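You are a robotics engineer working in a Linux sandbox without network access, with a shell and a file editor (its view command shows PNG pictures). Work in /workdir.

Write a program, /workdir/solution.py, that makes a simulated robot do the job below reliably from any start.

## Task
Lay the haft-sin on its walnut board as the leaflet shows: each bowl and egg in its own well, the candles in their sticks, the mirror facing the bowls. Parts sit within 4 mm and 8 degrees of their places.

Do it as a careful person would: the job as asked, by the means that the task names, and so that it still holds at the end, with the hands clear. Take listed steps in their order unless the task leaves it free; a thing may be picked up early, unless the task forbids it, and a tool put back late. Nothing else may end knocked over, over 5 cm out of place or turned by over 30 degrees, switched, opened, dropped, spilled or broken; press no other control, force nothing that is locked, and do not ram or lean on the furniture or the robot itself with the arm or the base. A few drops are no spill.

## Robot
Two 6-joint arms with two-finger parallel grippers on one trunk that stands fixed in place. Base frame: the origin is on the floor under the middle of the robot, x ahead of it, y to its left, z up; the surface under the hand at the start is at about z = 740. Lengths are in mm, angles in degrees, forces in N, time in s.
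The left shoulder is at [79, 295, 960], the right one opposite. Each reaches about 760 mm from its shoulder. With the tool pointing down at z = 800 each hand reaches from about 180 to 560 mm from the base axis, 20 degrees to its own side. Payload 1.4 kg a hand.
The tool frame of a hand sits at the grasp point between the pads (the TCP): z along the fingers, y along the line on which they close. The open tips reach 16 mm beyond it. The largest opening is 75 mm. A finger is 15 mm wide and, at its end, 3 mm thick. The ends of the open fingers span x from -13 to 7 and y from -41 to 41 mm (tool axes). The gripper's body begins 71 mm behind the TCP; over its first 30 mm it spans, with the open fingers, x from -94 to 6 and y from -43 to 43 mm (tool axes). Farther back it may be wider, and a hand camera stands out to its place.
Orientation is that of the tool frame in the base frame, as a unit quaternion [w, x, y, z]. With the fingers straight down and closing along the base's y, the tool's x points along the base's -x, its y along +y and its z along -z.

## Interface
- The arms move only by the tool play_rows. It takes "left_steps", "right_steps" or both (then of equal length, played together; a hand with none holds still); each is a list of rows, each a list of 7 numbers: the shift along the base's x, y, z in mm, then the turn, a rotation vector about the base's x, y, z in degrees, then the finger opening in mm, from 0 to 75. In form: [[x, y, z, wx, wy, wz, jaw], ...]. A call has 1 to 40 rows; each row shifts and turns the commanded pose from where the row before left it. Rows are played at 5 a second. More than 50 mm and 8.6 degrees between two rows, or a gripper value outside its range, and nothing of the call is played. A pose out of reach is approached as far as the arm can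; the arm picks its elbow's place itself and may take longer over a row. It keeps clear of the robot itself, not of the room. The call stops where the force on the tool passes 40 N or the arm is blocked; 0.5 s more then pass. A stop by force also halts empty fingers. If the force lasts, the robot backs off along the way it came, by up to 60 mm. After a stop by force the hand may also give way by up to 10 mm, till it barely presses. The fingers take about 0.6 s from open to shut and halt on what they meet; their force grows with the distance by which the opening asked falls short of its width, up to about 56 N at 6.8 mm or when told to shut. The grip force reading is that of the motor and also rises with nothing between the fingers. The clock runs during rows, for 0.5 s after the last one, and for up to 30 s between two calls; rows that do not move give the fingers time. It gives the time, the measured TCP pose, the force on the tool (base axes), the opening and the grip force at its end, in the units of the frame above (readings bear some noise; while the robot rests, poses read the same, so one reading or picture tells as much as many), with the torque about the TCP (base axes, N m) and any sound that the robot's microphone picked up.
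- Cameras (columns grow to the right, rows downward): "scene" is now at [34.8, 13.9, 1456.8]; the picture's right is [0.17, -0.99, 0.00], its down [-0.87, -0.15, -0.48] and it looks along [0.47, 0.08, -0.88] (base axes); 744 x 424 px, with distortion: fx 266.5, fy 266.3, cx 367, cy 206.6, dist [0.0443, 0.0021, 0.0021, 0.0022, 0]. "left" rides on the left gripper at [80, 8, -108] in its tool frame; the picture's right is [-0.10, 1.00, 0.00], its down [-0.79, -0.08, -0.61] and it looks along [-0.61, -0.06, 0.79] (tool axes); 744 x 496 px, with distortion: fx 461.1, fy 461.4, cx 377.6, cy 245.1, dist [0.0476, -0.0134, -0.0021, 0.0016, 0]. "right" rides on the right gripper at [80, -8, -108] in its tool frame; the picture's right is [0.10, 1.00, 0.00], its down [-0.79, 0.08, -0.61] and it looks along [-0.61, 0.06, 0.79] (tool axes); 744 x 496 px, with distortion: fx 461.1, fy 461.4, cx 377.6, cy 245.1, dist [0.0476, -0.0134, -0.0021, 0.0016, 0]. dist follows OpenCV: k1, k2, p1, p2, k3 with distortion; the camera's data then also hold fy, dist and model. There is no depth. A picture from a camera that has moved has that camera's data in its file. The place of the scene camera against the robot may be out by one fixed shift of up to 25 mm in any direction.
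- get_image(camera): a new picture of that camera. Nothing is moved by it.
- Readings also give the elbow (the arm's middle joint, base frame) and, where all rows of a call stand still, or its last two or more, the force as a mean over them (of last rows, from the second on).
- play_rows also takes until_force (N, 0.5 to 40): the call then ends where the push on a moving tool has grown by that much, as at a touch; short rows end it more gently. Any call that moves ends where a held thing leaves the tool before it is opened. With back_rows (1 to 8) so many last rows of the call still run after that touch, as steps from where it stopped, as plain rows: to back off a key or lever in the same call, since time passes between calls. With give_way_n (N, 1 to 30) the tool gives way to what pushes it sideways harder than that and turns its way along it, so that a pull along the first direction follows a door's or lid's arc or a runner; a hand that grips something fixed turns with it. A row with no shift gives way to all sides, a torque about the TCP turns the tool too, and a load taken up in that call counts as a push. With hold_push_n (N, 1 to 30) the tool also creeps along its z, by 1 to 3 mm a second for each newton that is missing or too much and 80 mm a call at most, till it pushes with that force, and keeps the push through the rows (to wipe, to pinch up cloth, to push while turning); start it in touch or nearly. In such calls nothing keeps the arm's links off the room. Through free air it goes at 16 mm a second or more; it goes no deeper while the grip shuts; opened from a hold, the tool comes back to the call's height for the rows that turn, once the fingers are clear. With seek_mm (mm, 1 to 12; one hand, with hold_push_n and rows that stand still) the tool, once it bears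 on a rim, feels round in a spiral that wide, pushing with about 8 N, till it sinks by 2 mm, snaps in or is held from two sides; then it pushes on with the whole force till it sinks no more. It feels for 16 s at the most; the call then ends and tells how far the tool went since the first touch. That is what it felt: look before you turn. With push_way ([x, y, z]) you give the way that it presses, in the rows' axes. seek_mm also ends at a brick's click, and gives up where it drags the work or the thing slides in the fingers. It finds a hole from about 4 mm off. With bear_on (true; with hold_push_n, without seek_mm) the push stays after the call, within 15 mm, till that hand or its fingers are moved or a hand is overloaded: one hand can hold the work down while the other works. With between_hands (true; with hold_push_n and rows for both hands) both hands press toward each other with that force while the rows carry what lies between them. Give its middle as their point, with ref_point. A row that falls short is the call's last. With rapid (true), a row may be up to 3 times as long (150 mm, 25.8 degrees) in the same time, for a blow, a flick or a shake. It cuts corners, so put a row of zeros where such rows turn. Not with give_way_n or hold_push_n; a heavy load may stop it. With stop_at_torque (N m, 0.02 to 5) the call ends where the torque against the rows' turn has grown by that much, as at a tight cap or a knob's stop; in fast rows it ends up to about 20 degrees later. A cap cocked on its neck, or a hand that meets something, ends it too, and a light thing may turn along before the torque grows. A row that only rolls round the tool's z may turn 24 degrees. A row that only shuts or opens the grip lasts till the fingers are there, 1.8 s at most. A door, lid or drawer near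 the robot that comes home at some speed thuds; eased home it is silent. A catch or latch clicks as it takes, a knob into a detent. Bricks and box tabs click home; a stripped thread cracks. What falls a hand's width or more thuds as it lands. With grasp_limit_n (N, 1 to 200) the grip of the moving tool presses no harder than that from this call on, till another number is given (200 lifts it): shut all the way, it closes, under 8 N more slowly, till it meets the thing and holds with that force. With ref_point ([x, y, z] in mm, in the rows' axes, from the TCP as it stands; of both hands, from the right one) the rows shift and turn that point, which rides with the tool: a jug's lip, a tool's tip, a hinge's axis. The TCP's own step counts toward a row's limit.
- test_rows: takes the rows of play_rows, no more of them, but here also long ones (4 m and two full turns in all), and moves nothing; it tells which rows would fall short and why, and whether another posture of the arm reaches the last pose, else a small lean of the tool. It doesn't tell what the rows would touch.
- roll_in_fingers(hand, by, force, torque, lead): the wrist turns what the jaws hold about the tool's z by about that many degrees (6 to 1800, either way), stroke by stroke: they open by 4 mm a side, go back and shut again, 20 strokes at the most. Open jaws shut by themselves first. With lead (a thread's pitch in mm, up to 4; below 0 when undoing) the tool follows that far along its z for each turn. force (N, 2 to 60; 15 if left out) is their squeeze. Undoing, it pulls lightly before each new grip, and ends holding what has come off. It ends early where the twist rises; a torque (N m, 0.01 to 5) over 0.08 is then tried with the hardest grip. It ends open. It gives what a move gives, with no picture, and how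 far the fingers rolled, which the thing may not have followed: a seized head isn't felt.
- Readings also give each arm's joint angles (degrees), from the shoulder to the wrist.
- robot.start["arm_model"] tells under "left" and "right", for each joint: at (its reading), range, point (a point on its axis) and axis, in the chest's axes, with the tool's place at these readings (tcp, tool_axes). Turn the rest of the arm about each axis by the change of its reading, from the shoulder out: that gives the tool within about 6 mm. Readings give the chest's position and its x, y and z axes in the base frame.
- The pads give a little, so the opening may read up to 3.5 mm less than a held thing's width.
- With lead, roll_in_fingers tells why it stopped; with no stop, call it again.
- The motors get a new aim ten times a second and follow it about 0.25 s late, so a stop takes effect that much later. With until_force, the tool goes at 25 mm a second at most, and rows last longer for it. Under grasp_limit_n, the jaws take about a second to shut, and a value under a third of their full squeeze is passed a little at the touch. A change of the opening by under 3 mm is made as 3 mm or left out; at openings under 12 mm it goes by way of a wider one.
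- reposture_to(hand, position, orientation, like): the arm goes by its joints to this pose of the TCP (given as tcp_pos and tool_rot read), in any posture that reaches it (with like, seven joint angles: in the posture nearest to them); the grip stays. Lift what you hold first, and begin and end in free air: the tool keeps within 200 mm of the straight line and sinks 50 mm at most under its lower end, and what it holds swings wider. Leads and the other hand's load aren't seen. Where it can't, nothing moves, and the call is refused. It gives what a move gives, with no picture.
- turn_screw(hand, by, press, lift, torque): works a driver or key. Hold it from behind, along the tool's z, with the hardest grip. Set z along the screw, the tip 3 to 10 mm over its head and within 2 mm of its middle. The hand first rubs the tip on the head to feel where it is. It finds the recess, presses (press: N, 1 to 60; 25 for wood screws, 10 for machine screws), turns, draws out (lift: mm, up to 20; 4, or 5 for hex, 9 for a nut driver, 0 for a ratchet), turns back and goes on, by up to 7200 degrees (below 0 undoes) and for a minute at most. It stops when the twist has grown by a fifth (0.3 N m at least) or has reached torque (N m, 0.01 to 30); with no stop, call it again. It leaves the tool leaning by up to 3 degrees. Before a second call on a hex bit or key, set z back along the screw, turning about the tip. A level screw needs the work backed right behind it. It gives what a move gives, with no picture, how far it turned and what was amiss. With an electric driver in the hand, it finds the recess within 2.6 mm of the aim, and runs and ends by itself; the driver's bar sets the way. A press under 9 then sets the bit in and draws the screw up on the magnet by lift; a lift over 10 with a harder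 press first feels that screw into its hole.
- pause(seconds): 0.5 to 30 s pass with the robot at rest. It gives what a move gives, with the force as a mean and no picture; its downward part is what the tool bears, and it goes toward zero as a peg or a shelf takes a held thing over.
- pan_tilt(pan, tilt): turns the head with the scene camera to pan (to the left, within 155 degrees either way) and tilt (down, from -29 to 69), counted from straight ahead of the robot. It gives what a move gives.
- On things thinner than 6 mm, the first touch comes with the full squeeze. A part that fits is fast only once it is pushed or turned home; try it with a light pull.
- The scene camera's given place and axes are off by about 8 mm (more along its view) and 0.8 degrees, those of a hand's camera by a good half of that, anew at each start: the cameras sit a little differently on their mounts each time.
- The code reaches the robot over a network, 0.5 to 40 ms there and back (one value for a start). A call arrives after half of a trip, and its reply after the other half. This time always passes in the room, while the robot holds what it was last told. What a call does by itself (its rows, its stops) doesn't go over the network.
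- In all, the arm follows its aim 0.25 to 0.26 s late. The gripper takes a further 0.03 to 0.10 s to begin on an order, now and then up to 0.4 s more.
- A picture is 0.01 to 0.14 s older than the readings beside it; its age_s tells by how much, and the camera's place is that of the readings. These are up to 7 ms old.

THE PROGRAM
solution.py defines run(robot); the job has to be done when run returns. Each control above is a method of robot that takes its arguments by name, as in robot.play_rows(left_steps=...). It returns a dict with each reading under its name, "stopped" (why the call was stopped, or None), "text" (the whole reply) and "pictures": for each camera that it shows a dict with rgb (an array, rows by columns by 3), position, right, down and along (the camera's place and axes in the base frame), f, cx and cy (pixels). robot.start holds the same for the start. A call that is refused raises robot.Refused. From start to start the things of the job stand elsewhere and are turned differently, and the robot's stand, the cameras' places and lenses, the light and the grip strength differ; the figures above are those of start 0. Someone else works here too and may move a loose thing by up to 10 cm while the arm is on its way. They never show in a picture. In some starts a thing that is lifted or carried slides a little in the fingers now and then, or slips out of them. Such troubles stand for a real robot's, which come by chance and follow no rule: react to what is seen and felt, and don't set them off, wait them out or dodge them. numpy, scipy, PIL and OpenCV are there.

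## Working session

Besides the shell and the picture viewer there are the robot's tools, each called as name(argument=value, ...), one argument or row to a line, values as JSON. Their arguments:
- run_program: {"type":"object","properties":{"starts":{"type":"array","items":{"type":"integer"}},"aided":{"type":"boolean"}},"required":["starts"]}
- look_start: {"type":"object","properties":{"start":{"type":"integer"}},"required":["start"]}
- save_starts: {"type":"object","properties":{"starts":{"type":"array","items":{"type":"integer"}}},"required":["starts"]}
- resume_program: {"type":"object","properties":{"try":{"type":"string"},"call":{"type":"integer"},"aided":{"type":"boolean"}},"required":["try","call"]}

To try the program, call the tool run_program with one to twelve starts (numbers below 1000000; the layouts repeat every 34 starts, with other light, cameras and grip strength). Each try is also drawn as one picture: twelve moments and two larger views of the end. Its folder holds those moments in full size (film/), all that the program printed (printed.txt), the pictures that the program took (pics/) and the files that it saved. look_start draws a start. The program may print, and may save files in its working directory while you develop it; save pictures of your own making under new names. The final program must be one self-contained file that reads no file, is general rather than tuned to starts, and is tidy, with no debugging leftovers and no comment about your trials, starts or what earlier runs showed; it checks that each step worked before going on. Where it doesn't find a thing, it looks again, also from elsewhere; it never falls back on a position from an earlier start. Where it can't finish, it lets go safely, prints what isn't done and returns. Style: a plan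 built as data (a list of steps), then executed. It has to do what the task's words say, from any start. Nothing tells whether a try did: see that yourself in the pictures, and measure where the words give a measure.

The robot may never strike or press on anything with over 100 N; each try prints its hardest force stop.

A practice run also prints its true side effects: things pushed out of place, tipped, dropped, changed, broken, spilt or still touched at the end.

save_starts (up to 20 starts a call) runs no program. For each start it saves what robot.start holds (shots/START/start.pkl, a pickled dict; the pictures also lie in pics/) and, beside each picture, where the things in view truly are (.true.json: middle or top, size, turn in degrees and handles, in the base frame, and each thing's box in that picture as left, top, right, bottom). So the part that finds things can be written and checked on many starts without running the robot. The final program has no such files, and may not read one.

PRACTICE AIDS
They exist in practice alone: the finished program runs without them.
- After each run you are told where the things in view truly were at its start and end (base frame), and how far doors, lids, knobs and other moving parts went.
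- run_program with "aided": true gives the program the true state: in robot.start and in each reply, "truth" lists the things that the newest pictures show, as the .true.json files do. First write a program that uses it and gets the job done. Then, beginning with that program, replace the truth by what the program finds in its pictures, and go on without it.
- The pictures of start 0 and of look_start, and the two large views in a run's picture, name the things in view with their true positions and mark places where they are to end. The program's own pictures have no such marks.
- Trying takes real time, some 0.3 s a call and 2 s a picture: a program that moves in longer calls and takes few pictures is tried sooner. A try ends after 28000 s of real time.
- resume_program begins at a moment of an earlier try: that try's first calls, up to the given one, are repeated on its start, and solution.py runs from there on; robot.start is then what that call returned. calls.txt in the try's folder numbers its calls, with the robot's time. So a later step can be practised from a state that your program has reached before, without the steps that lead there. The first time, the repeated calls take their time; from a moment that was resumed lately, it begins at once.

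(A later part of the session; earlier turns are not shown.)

View /workdir/v/m.png

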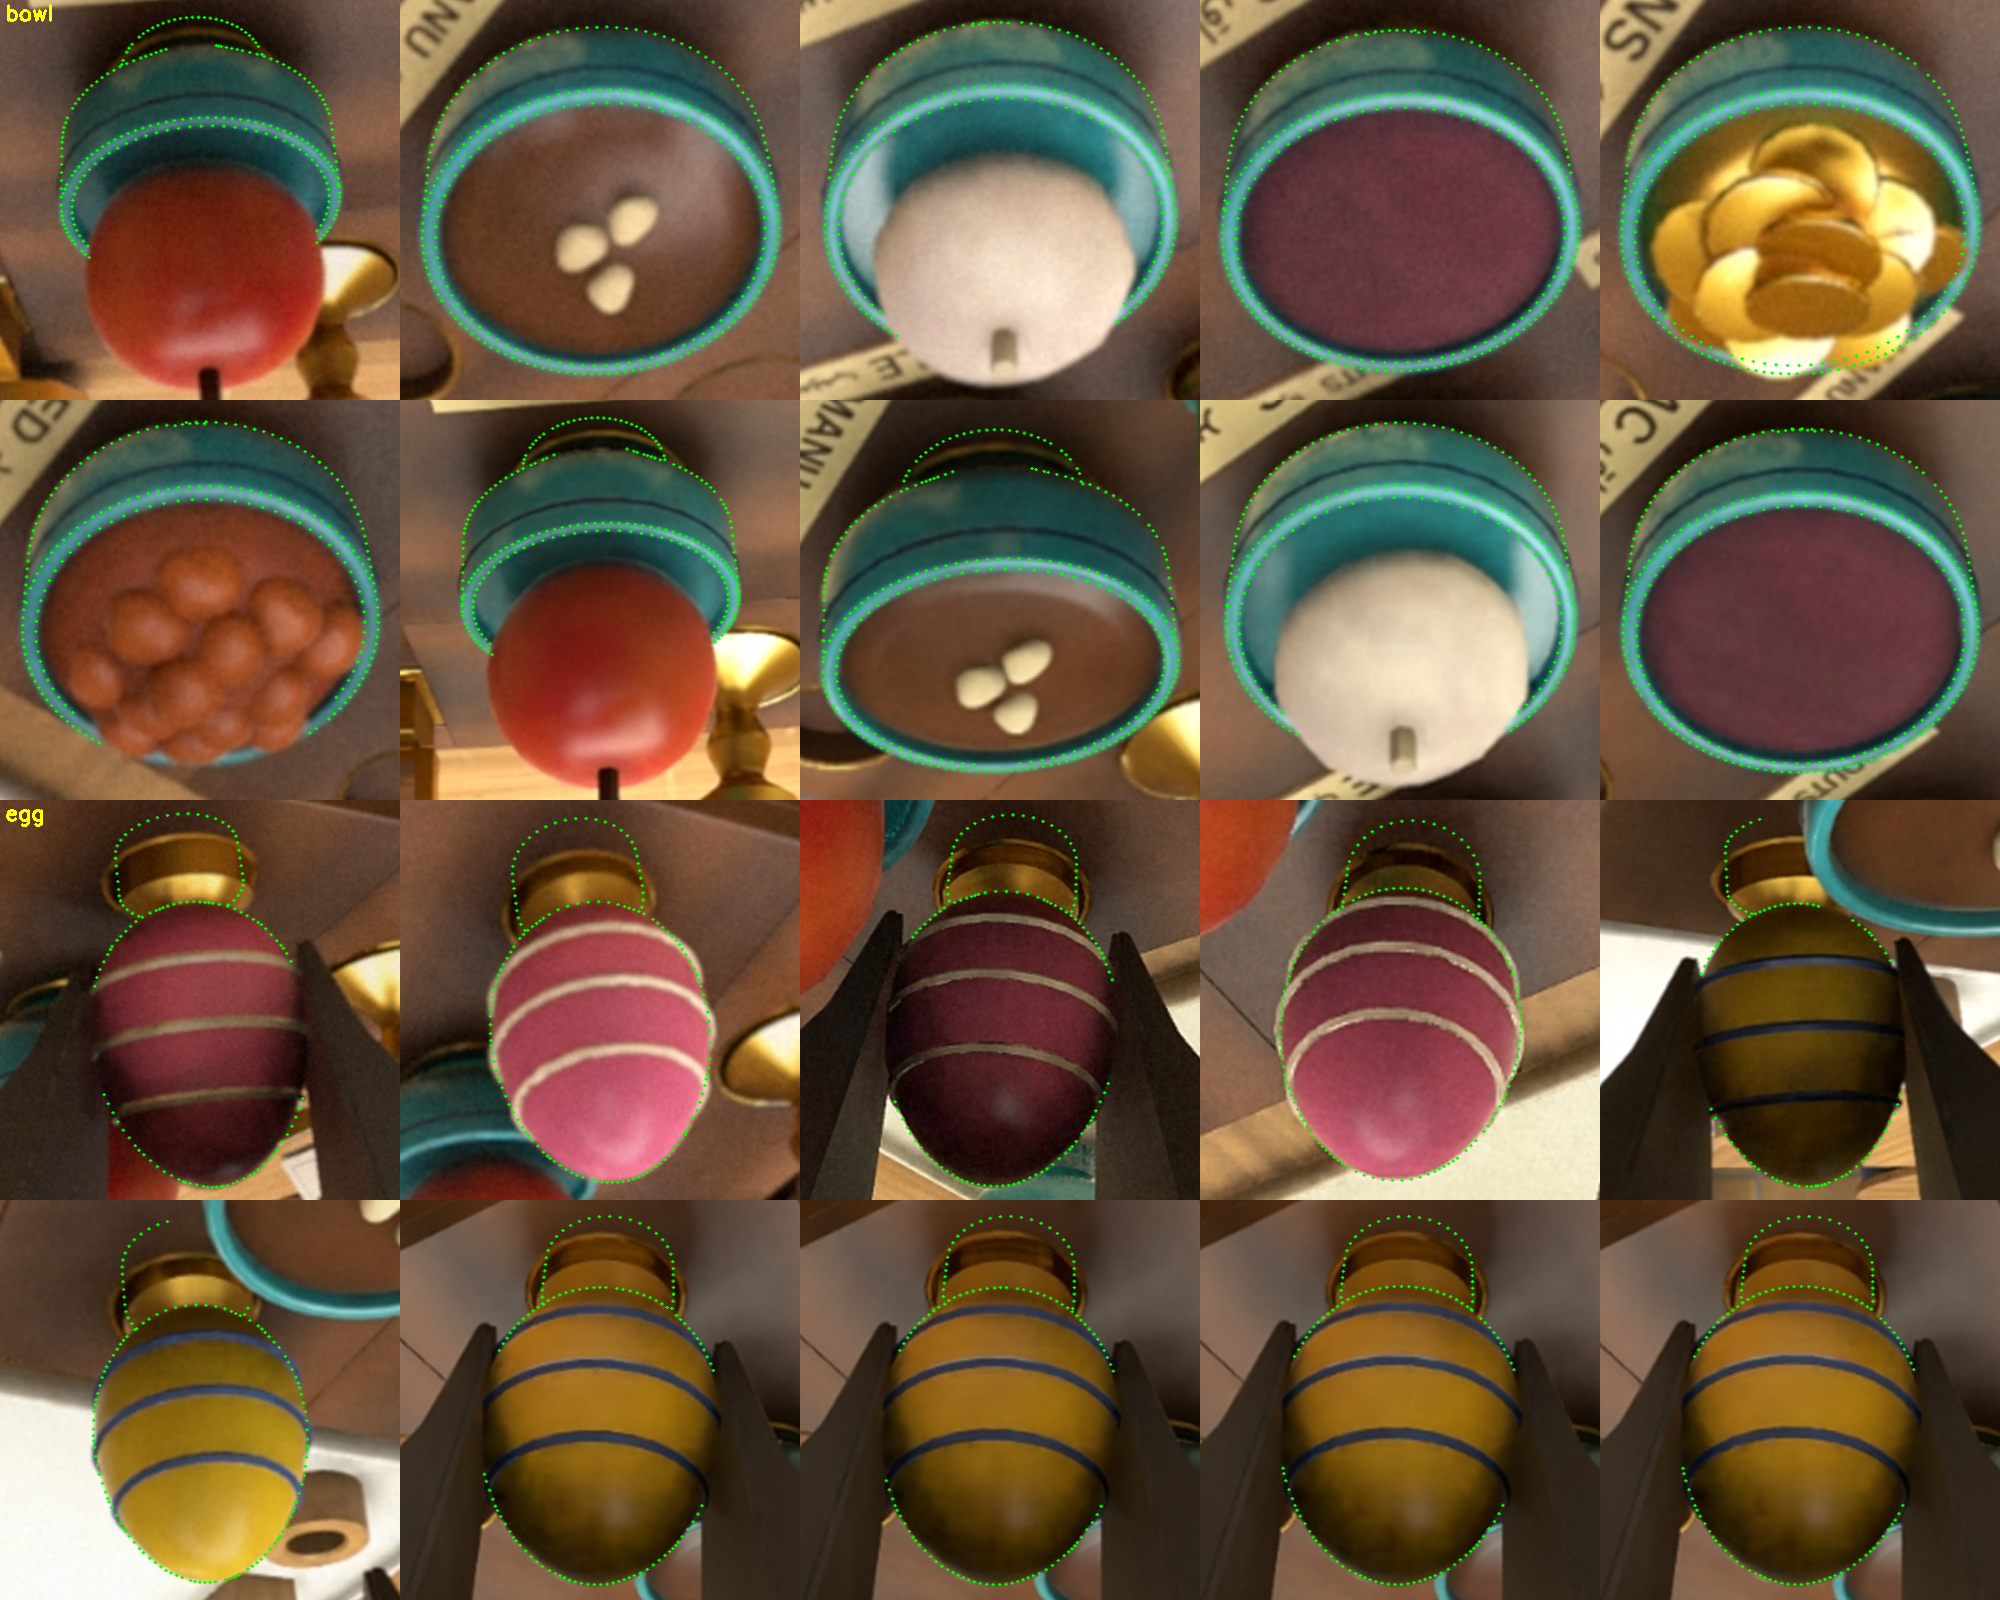

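```bash
cd /workdir && wc -l src/*.py dbg.py && cat src/a_geometry.py src/b_arm.py
```

```text
  106 src/a_geometry.py
  277 src/b_arm.py
  278 src/c_view.py
  138 src/d_shapes.py
   85 src/e_fit.py
   94 src/f_table.py
   95 src/g_find.py
  127 src/h_plan.py
  344 src/i_job.py
   62 dbg.py
 1606 total
from collections import namedtuple
from functools import cached_property

import cv2
import numpy as np
from scipy.ndimage import gaussian_filter1d
from scipy.optimize import linear_sum_assignment
from scipy.spatial import ConvexHull
from scipy.spatial.transform import Rotation

# ---------------------------------------------------------------- geometry

DEG = np.pi / 180
UP = np.array([0.0, 0.0, 1.0])
TABLE_Z, TRAY_Z, BOARD_Z = 740.0, 744.0, 762.0


class Trouble(Exception):
    """A step did not work as planned."""


class Stopped(Trouble):
    """The robot cut a move short."""


def norm(v, **kw):
    return np.linalg.norm(v, **kw)


def unit(v):
    return v / np.maximum(norm(v, axis=-1, keepdims=True), 1e-9)


def skew(v):
    return np.array([[0, -v[2], v[1]], [v[2], 0, -v[0]], [-v[1], v[0], 0.0]])


def turn(v):
    """Rotation matrix of a rotation vector (radians)."""
    angle, k = norm(v), skew(v)
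    if angle < 1e-9:
        return np.eye(3) + k
    return np.eye(3) + np.sin(angle) / angle * k + (1 - np.cos(angle)) / angle ** 2 * k @ k


def wrap(angle, period=2 * np.pi):
    return (angle + period / 2) % period - period / 2


class Pose:
    """A rigid placement: rotation R and position p."""

    def __init__(self, p=(0, 0, 0), R=None):
        self.p = np.array(p, float)
        self.R = np.eye(3) if R is None else np.array(R, float)

    @staticmethod
    def upright(p, yaw=0.0):
        return Pose(p, turn(UP * yaw))

    def __matmul__(self, other):
        return Pose(self.R @ other.p + self.p, self.R @ other.R)

    def __call__(self, points):
        return np.asarray(points, float) @ self.R.T + self.p

    def __sub__(self, other):
        """Shift and rotation vector that lead from other to self."""
        return np.r_[self.p - other.p, Rotation.from_matrix(self.R @ other.R.T).as_rotvec()]

    def inv(self):
        return Pose(-self.R.T @ self.p, self.R.T)

    def local(self, points):
        return (np.asarray(points, float) - self.p) @ self.R

    def moved(self, step):
        """Shifted by step[:3] and turned about its own origin by step[3:]."""
        return Pose(self.p + step[:3], turn(step[3:]) @ self.R if len(step) > 3 else self.R)

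    def raised(self, height):
        return Pose(self.p + UP * height, self.R)

    @property
    def yaw(self):
        return np.arctan2(self.R[1, 0], self.R[0, 0])

    @property
    def tilt(self):
        return np.arccos(np.clip(self.R[2, 2], -1, 1))


def tool_axes(pitch, heading):
    """Tool axes with level jaws; the fingers point down, swung by pitch toward heading."""
    pitch, heading = np.broadcast_arrays(pitch, heading)
    ahead = np.stack([np.cos(heading), np.sin(heading), 0 * heading], -1)
    s, c = np.sin(pitch)[..., None], np.cos(pitch)[..., None]
    x, z = -c * ahead - s * UP, s * ahead - c * UP
    return np.stack([x, np.cross(z, x), z], -1)


def spread(shift, angle):
    """Covariance of a pose that is uncertain by so many mm and degrees."""
    return np.diag(np.r_[np.ones(3) * shift, np.ones(3) * angle * DEG] ** 2)


# ---------------------------------------------------------------- the arms

JOINT_LOW = np.array([-148, -88, 30, -88, 2, -118]) * DEG
JOINT_HIGH = np.array([173, 118, 175, 88, 178, 118]) * DEG
UPPER_ARM, FOREARM, FOREARM_RISE, WRIST_LINK, HAND_LENGTH, HAND_OFFSET = 264, 245, 60, 74, 166.4, 44
# How far a joint's command must run ahead of it: for friction, for friction per N m of load, and for sag per N m.
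FRICTION_LEAD, LOAD_LEAD, SAG_LEAD = np.array([[0.45, 0.9, 1.0, 1.15, 1.0, 0.8], [0, .055, 0, 0, 0, 0], [0, -.035, -.04, 0, 0, 0]]) * DEG
OPEN = 75.0

# Unknowns of an arm's calibration, with their likely values and spreads.
ZERO, SAG, PLAY, CAMERA, MOUNT = slice(0, 6), slice(6, 12), slice(12, 18), slice(18, 24), slice(24, 30)
CAL_MEAN = np.r_[np.zeros(6), np.array([0, .05, .2, .2, .2, 0]) * DEG,
                 np.array([-.2, -.07, -.02, -.04, -.12, -.08]) * DEG, np.zeros(12)]
CAL_SPREAD = np.r_[np.full(6, 2.2 * DEG), np.array([.01, .06, .15, .3, .3, .01]) * DEG, np.full(6, .05 * DEG),
                   np.full(3, 5.0), np.full(3, .5 * DEG), [20, 20, 5], np.array([.4, .9, .5]) * DEG]


class Arm:
    """Kinematics, calibration and friction-compensated motion of one arm."""

    def __init__(self, robot, name):
        self.robot, self.name = robot, name
        self.side = g = 1 if name == "left" else -1
        start = robot.start
        self.root = np.round(np.add(start["chest position"], start["arm_model"][name]["point"][0] * np.array([1, 1, 0])))
        wrist = UPPER_ARM + FOREARM + WRIST_LINK
        self.points = self.root + np.array([[0, 0, 0], [20, 0, 0], [20, 0, UPPER_ARM],
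                                            [20 - FOREARM_RISE, 0, UPPER_ARM + FOREARM],
                                            [20 - FOREARM_RISE, 0, wrist], [20 - FOREARM_RISE, 0, wrist]])
        self.axes = np.array([[0, 0, -g], [0, 1, 0], [0, 1, 0], [0, 1, 0], [-g, 0, 0], [0, 1, 0]], float)
        self.tool = Pose(self.points[5] + [HAND_OFFSET, -g * HAND_LENGTH, 0], [[1, 0, 0], [0, 0, -g], [0, g, 0]])
        self.cal = CAL_MEAN.copy()
        self.cal_cov = np.diag(CAL_SPREAD ** 2)
        self.sightings = []
        self.drift = Pose()
        self.load = self.hold = self.load_width = None
        self.lean = np.zeros(6)
        self.extra_lead = np.zeros((2, 6))
        self.jaw = OPEN
        self.q = None
        self.read(start)
        self.command = self.q.copy()
        self.camera_design = self.chain(self.q)[0].inv() @ stated_pose(start["pictures"][name])

    def chain(self, q):
        """Tool pose, joint points and joint axes at these joint angles."""
        link, points, axes = Pose(), [], []
        for point, axis, angle in zip(self.points, self.axes, q):
            points.append(link(point))
            axes.append(link.R @ axis)
            rotation = turn(axis * angle)
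            link = link @ Pose(point - rotation @ point, rotation)
        return link @ self.tool, np.array(points), np.array(axes)

    def jacobian(self, q, point=None):
        tool, points, axes = self.chain(q)
        return np.r_[np.cross(axes, (tool.p if point is None else point) - points).T, axes.T]

    def link_angles(self, p, R):
        """Inverse kinematics for one or many tool poses; NaN where out of reach."""
        x, y, z = R[..., 0], R[..., 1], R[..., 2]
        w = p - HAND_LENGTH * z - HAND_OFFSET * x - self.root
        swing = np.arctan2(w[..., 1], w[..., 0])
        out = np.stack([np.cos(swing), np.sin(swing), 0 * swing], -1)
        pitch = np.arctan2((z * out).sum(-1), z[..., 2]) % (2 * np.pi)
        r = np.hypot(w[..., 0], w[..., 1]) - 20 - WRIST_LINK * np.sin(pitch)
        h = w[..., 2] - WRIST_LINK * np.cos(pitch)
        fore = np.hypot(FOREARM, FOREARM_RISE)
        c = (r * r + h * h - UPPER_ARM ** 2 - fore ** 2) / (2 * UPPER_ARM * fore)
        bend = np.arccos(np.where(np.abs(c) <= 1, c, np.nan))
        shoulder = np.arctan2(r, h) - np.arctan2(fore * np.sin(bend), UPPER_ARM + fore * c)
        elbow = bend + np.arctan2(FOREARM_RISE, FOREARM)
        across = np.arccos(np.clip(-self.side * (z * np.cross(UP, out)).sum(-1), -1, 1))
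        u = np.cos(pitch)[..., None] * out - np.sin(pitch)[..., None] * UP
        roll = np.arctan2(self.side * (u * y).sum(-1), (u * x).sum(-1))
        return np.stack([-self.side * swing, shoulder, elbow, pitch - shoulder - elbow, across, roll], -1)

    def weight_torques(self, q):
        """Rough torques of the arm's own weight on its joints (N m)."""
        s1, s2, s3 = np.moveaxis(np.sin(np.cumsum(q[..., 1:4], -1) - np.array([0, .24, 0])), -1, 0)
        wrist = 0.25 * s3 * (4 + 2.6 * np.sin(q[..., 4]))
        elbow = wrist + 5.1 * s2
        sideways = 0.63 * np.cos(q[..., 4]) * -np.cos(q[..., 1:4].sum(-1))
        return np.stack([0 * s1, elbow + 8.4 * s1, elbow, wrist, sideways, 0 * s1], -1)

    def link_errors(self, q, lean):
        return self.cal[ZERO] + self.cal[SAG] * self.weight_torques(q) + self.cal[PLAY] * lean

    @property
    def mount(self):
        rotation = turn(self.cal[MOUNT][3:])
        return self.drift @ Pose(self.root - rotation @ self.root + self.cal[MOUNT][:3], rotation)

    @property
    def camera_mount(self):
        return self.camera_design.moved(self.cal[CAMERA])

    def pose(self, q=None, lean=None):
        """Where the tool truly is at these motor angles."""
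        q = self.q if q is None else q
        return self.mount @ self.chain(q + self.link_errors(q, self.lean if lean is None else lean))[0]

    def camera(self, q, lean):
        """True pose of the hand camera and its derivative by the calibration."""
        mount = self.mount
        tool, points, axes = self.chain(q + self.link_errors(q, lean))
        tool, points, axes = mount @ tool, mount(points), axes @ mount.R.T
        camera = tool @ self.camera_mount
        joints = np.r_[np.cross(axes, camera.p - points).T, axes.T]
        by_mount = np.eye(6)
        by_mount[:3, 3:] = -skew(camera.p - self.root)
        return camera, np.c_[joints, joints * self.weight_torques(q), joints * lean,
                             np.kron(np.eye(2), tool.R), by_mount]

    def solve(self, p, R, lean=0.0):
        """Motor angles that truly bring the tool to one or many poses."""
        mount = self.mount
        links = self.link_angles(mount.local(p), mount.R.T @ R)
        return links - self.link_errors(links - self.cal[ZERO], lean)

    @staticmethod
    def room(q):
        """Least distance of the joints from their limits (degrees); negative where out of reach."""
        return np.nan_to_num(np.minimum(q - JOINT_LOW, JOINT_HIGH - q).min(-1) / DEG, nan=-99.0)

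    def read(self, reply):
        """Take in a reply: joint angles (refined by the tool's position), opening and force."""
        q = np.delete(reply[self.name + "_joint angles"], 2) * DEG
        slope = self.jacobian(q)[:3]
        miss = reply[self.name + "_tcp_pos"] - self.chain(q)[0].p
        q = q + slope.T @ np.linalg.solve(slope @ slope.T + np.eye(3) * (0.08 / (0.04 * DEG)) ** 2, miss)
        if self.q is not None:
            self.lean = np.clip(self.lean + (q - self.q) / (0.2 * DEG), -1, 1)
        self.q = q
        self.width = reply[self.name + "_gripper_width"]
        self.force = np.array(reply.get(self.name + "_mean force", reply[self.name + "_wrist_force"]))

    def lead(self, q, way):
        """How far the command must run ahead of each joint to move it that way against friction."""
        torques = self.weight_torques(q)
        half = np.maximum(FRICTION_LEAD + LOAD_LEAD * np.abs(torques) + self.extra_lead.mean(0), 0.2 * DEG)
        return SAG_LEAD * torques + (self.extra_lead[0] - self.extra_lead[1]) / 2 + way * half

    def play(self, commands, jaw=None, rest=1, **options):
        """Send joint commands, one a row, as the tool steps that bring them about."""
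        self.jaw = self.jaw if jaw is None else float(np.clip(jaw, 0, OPEN))
        rows, aims = [], []
        q, at = self.command, self.chain(self.command)[0]
        for goal in list(commands) + [commands[-1] if len(commands) else q] * rest:
            goal = np.clip(goal, JOINT_LOW - np.array([-1, -1, 5, -1, -1, -1]) * DEG, JOINT_HIGH - DEG)
            step = self.chain(goal)[0] - at
            count = int(max(norm(step[:3]) / 44, norm(step[3:]) / (7.5 * DEG))) + 1
            for aim in np.linspace(q, goal, count + 1)[1:]:
                pose = self.chain(aim)[0]
                step, at = pose - at, pose
                rows.append([float(v) for v in np.r_[step[:3], step[3:] / DEG, self.jaw]])
                aims.append(aim)
            q = goal
        for first in range(0, len(rows), 40):
            reply = self.robot.play_rows(**{self.name + "_steps": rows[first:first + 40]}, **options)
            self.read(reply)
            self.command = aims[first:first + 40][-1]
            if reply["stopped"]:
                self.command = self.q.copy()
                raise Stopped(f"the {self.name} arm was stopped: {reply['stopped']}")
        return reply

    def follow(self, path, stride=12.0, jaw=None, rest=1):
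        """Move along motor angles by about `stride` mm a row (one value, or one for each point), easing in and out."""
        strides = np.broadcast_to(stride, len(path))
        path = np.array([self.q] + list(path))
        if not np.isfinite(path).all():
            raise Trouble("a pose is out of reach")
        tips = np.array([self.chain(q)[0].p for q in path])
        legs = np.maximum(norm(np.diff(tips, axis=0), axis=1), 200 * np.abs(np.diff(path, axis=0)).max(1)) + 1e-6
        along = np.r_[0, np.cumsum(legs)]
        marks = [0.0]
        while marks[-1] < along[-1]:
            ease = 3 + 0.6 * min(marks[-1] + 6, along[-1] - marks[-1])
            allowed = (strides + 0.35 * np.abs(along[1:] - marks[-1])).min()
            marks.append(min(along[-1], marks[-1] + min(allowed, ease)))
        stops = np.array([np.interp(marks, along, column) for column in path.T]).T
        commands, held, way = [], self.q, np.zeros(6)
        for q in stops[1:]:
            moving = np.abs(q - held) > 0.06 * DEG
            way, held = np.where(moving, np.sign(q - held), way), np.where(moving, q, held)
            commands.append(q + self.lead(q, way))
        before = self.q
        reply = self.play(commands, jaw, rest)
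        self.learn_friction(before, way, 0.3)
        return reply

    def learn_friction(self, before, way, gain):
        """Joints that have just slid show how much lead they need."""
        slid = (self.q - before) * way > 0.2 * DEG
        miss = np.clip((self.command - self.q - self.lead(self.q, way)) * way, -DEG, DEG) * gain
        self.extra_lead += miss * slid * np.array([way > 0, way < 0])
        self.extra_lead = np.clip(self.extra_lead, -DEG, DEG)

    def nudge(self, change, learn=0.3):
        """Move the joints by small angles. A joint that rests is first brought near to sliding; one not needed is eased."""
        way = np.sign(change) * (np.abs(change) > 0.05 * DEG)
        ahead, middle = self.command - self.q, self.lead(self.q, 0)
        taut = way * np.maximum(ahead * way, (middle + 0.8 * (self.lead(self.q, way) - middle)) * way)
        aim = self.q + np.where(way == 0, middle + 0.75 * (ahead - middle), taut + change)
        before = self.q
        self.play(np.linspace(self.command, aim, 2 + int(np.abs(aim - self.command).max() / (0.8 * DEG)))[1:])
        self.learn_friction(before, way, learn)

    def correction(self, miss, point, weights):
        """Joint changes that shift a carried point and turn the tool by `miss`, as weighted by a matrix."""
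        slope = weights @ self.jacobian(self.q + self.cal[ZERO], self.mount.local(point))
        effort = np.diag(np.array([30, 60, 50, 25, 15, 3.0]) ** 2)
        change = np.linalg.solve(slope.T @ slope + effort, slope.T @ weights @ miss)
        return change - self.cal[PLAY] * (np.clip(self.lean + change / (0.2 * DEG), -1, 1) - self.lean)

    def settle(self, goal, weights, tolerance, frame=Pose(), tries=10):
        """Close the loop on the joint readings until a frame that the tool carries is at the goal; gives the error left."""
        for attempt in range(tries + 1):
            now = self.pose() @ frame
            error = norm(weights @ (goal - now))
            if error < tolerance * (1 + attempt / tries) or attempt == tries:
                return error
            self.nudge(self.correction(goal - now, now.p, weights))

    def holding(self):
        return self.load is not None and abs(self.width - self.load_width) < 5

    def load_pose(self):
        return self.pose() @ self.hold

    def shoulder_arc(self, point):
        """How a carried point shifts and turns for each mm that the shoulder alone lifts it, and the shoulder's angle for that."""
        arc = self.jacobian(self.q + self.cal[ZERO], self.mount.local(point))[:, 1]
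        return arc / arc[2], 1 / arc[2]

    def strain(self):
        """How far (mm) the command lies below the tool, beyond what friction explains."""
        ahead = self.command - self.q
        return -self.jacobian(self.q)[2] @ (ahead - np.clip(ahead, self.lead(self.q, -1), self.lead(self.q, 1)))

    def set_jaw(self, opening, **options):
        """Open or shut the fingers while the joints rest."""
        self.play(np.linspace(self.command, self.q + self.lead(self.q, 0), 3)[1:])
        self.play([], opening, 3, **options)

    def climb(self, pose, level):
        """Motor angles from a pose up to a level, drawing in toward the shoulder where the reach runs out."""
        path, p = [self.solve(pose.p, pose.R)], pose.p
        inward = unit((self.root - p) * [1, 1, 0])
        for z in np.linspace(p[2], level, int((level - p[2]) / 15) + 2)[1:]:
            options = np.r_[p[:2], z] + np.r_[0:40:4, -4:-20:-4][:, None] * inward
            angles = self.solve(options, np.tile(pose.R, (len(options), 1, 1)))
            good = np.nonzero(self.room(angles) > min(4, self.room(path[0]) - 0.5))[0]
            if not len(good):
                break
            p = options[good[0]]
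            path.append(angles[good[0]])
        return path

    def bearing(self, point):
        return np.arctan2(point[1] - self.root[1], point[0] - self.root[0])

    def line(self, goal, start=None):
        """Motor angles along a straight line of the tool."""
        start = start or self.pose()
        step = goal - start
        count = int(max(norm(step[:3]) / 12, norm(step[3:]) / (4 * DEG))) + 1
        poses = [start.moved(step * k / count) for k in range(1, count + 1)]
        return self.solve(np.array([t.p for t in poses]), np.array([t.R for t in poses]), self.lean)


def stated_pose(picture):
    u, _, v = np.linalg.svd(np.array([picture["right"], picture["down"], picture["along"]]).T)
    return Pose(picture["position"], u @ v)
```

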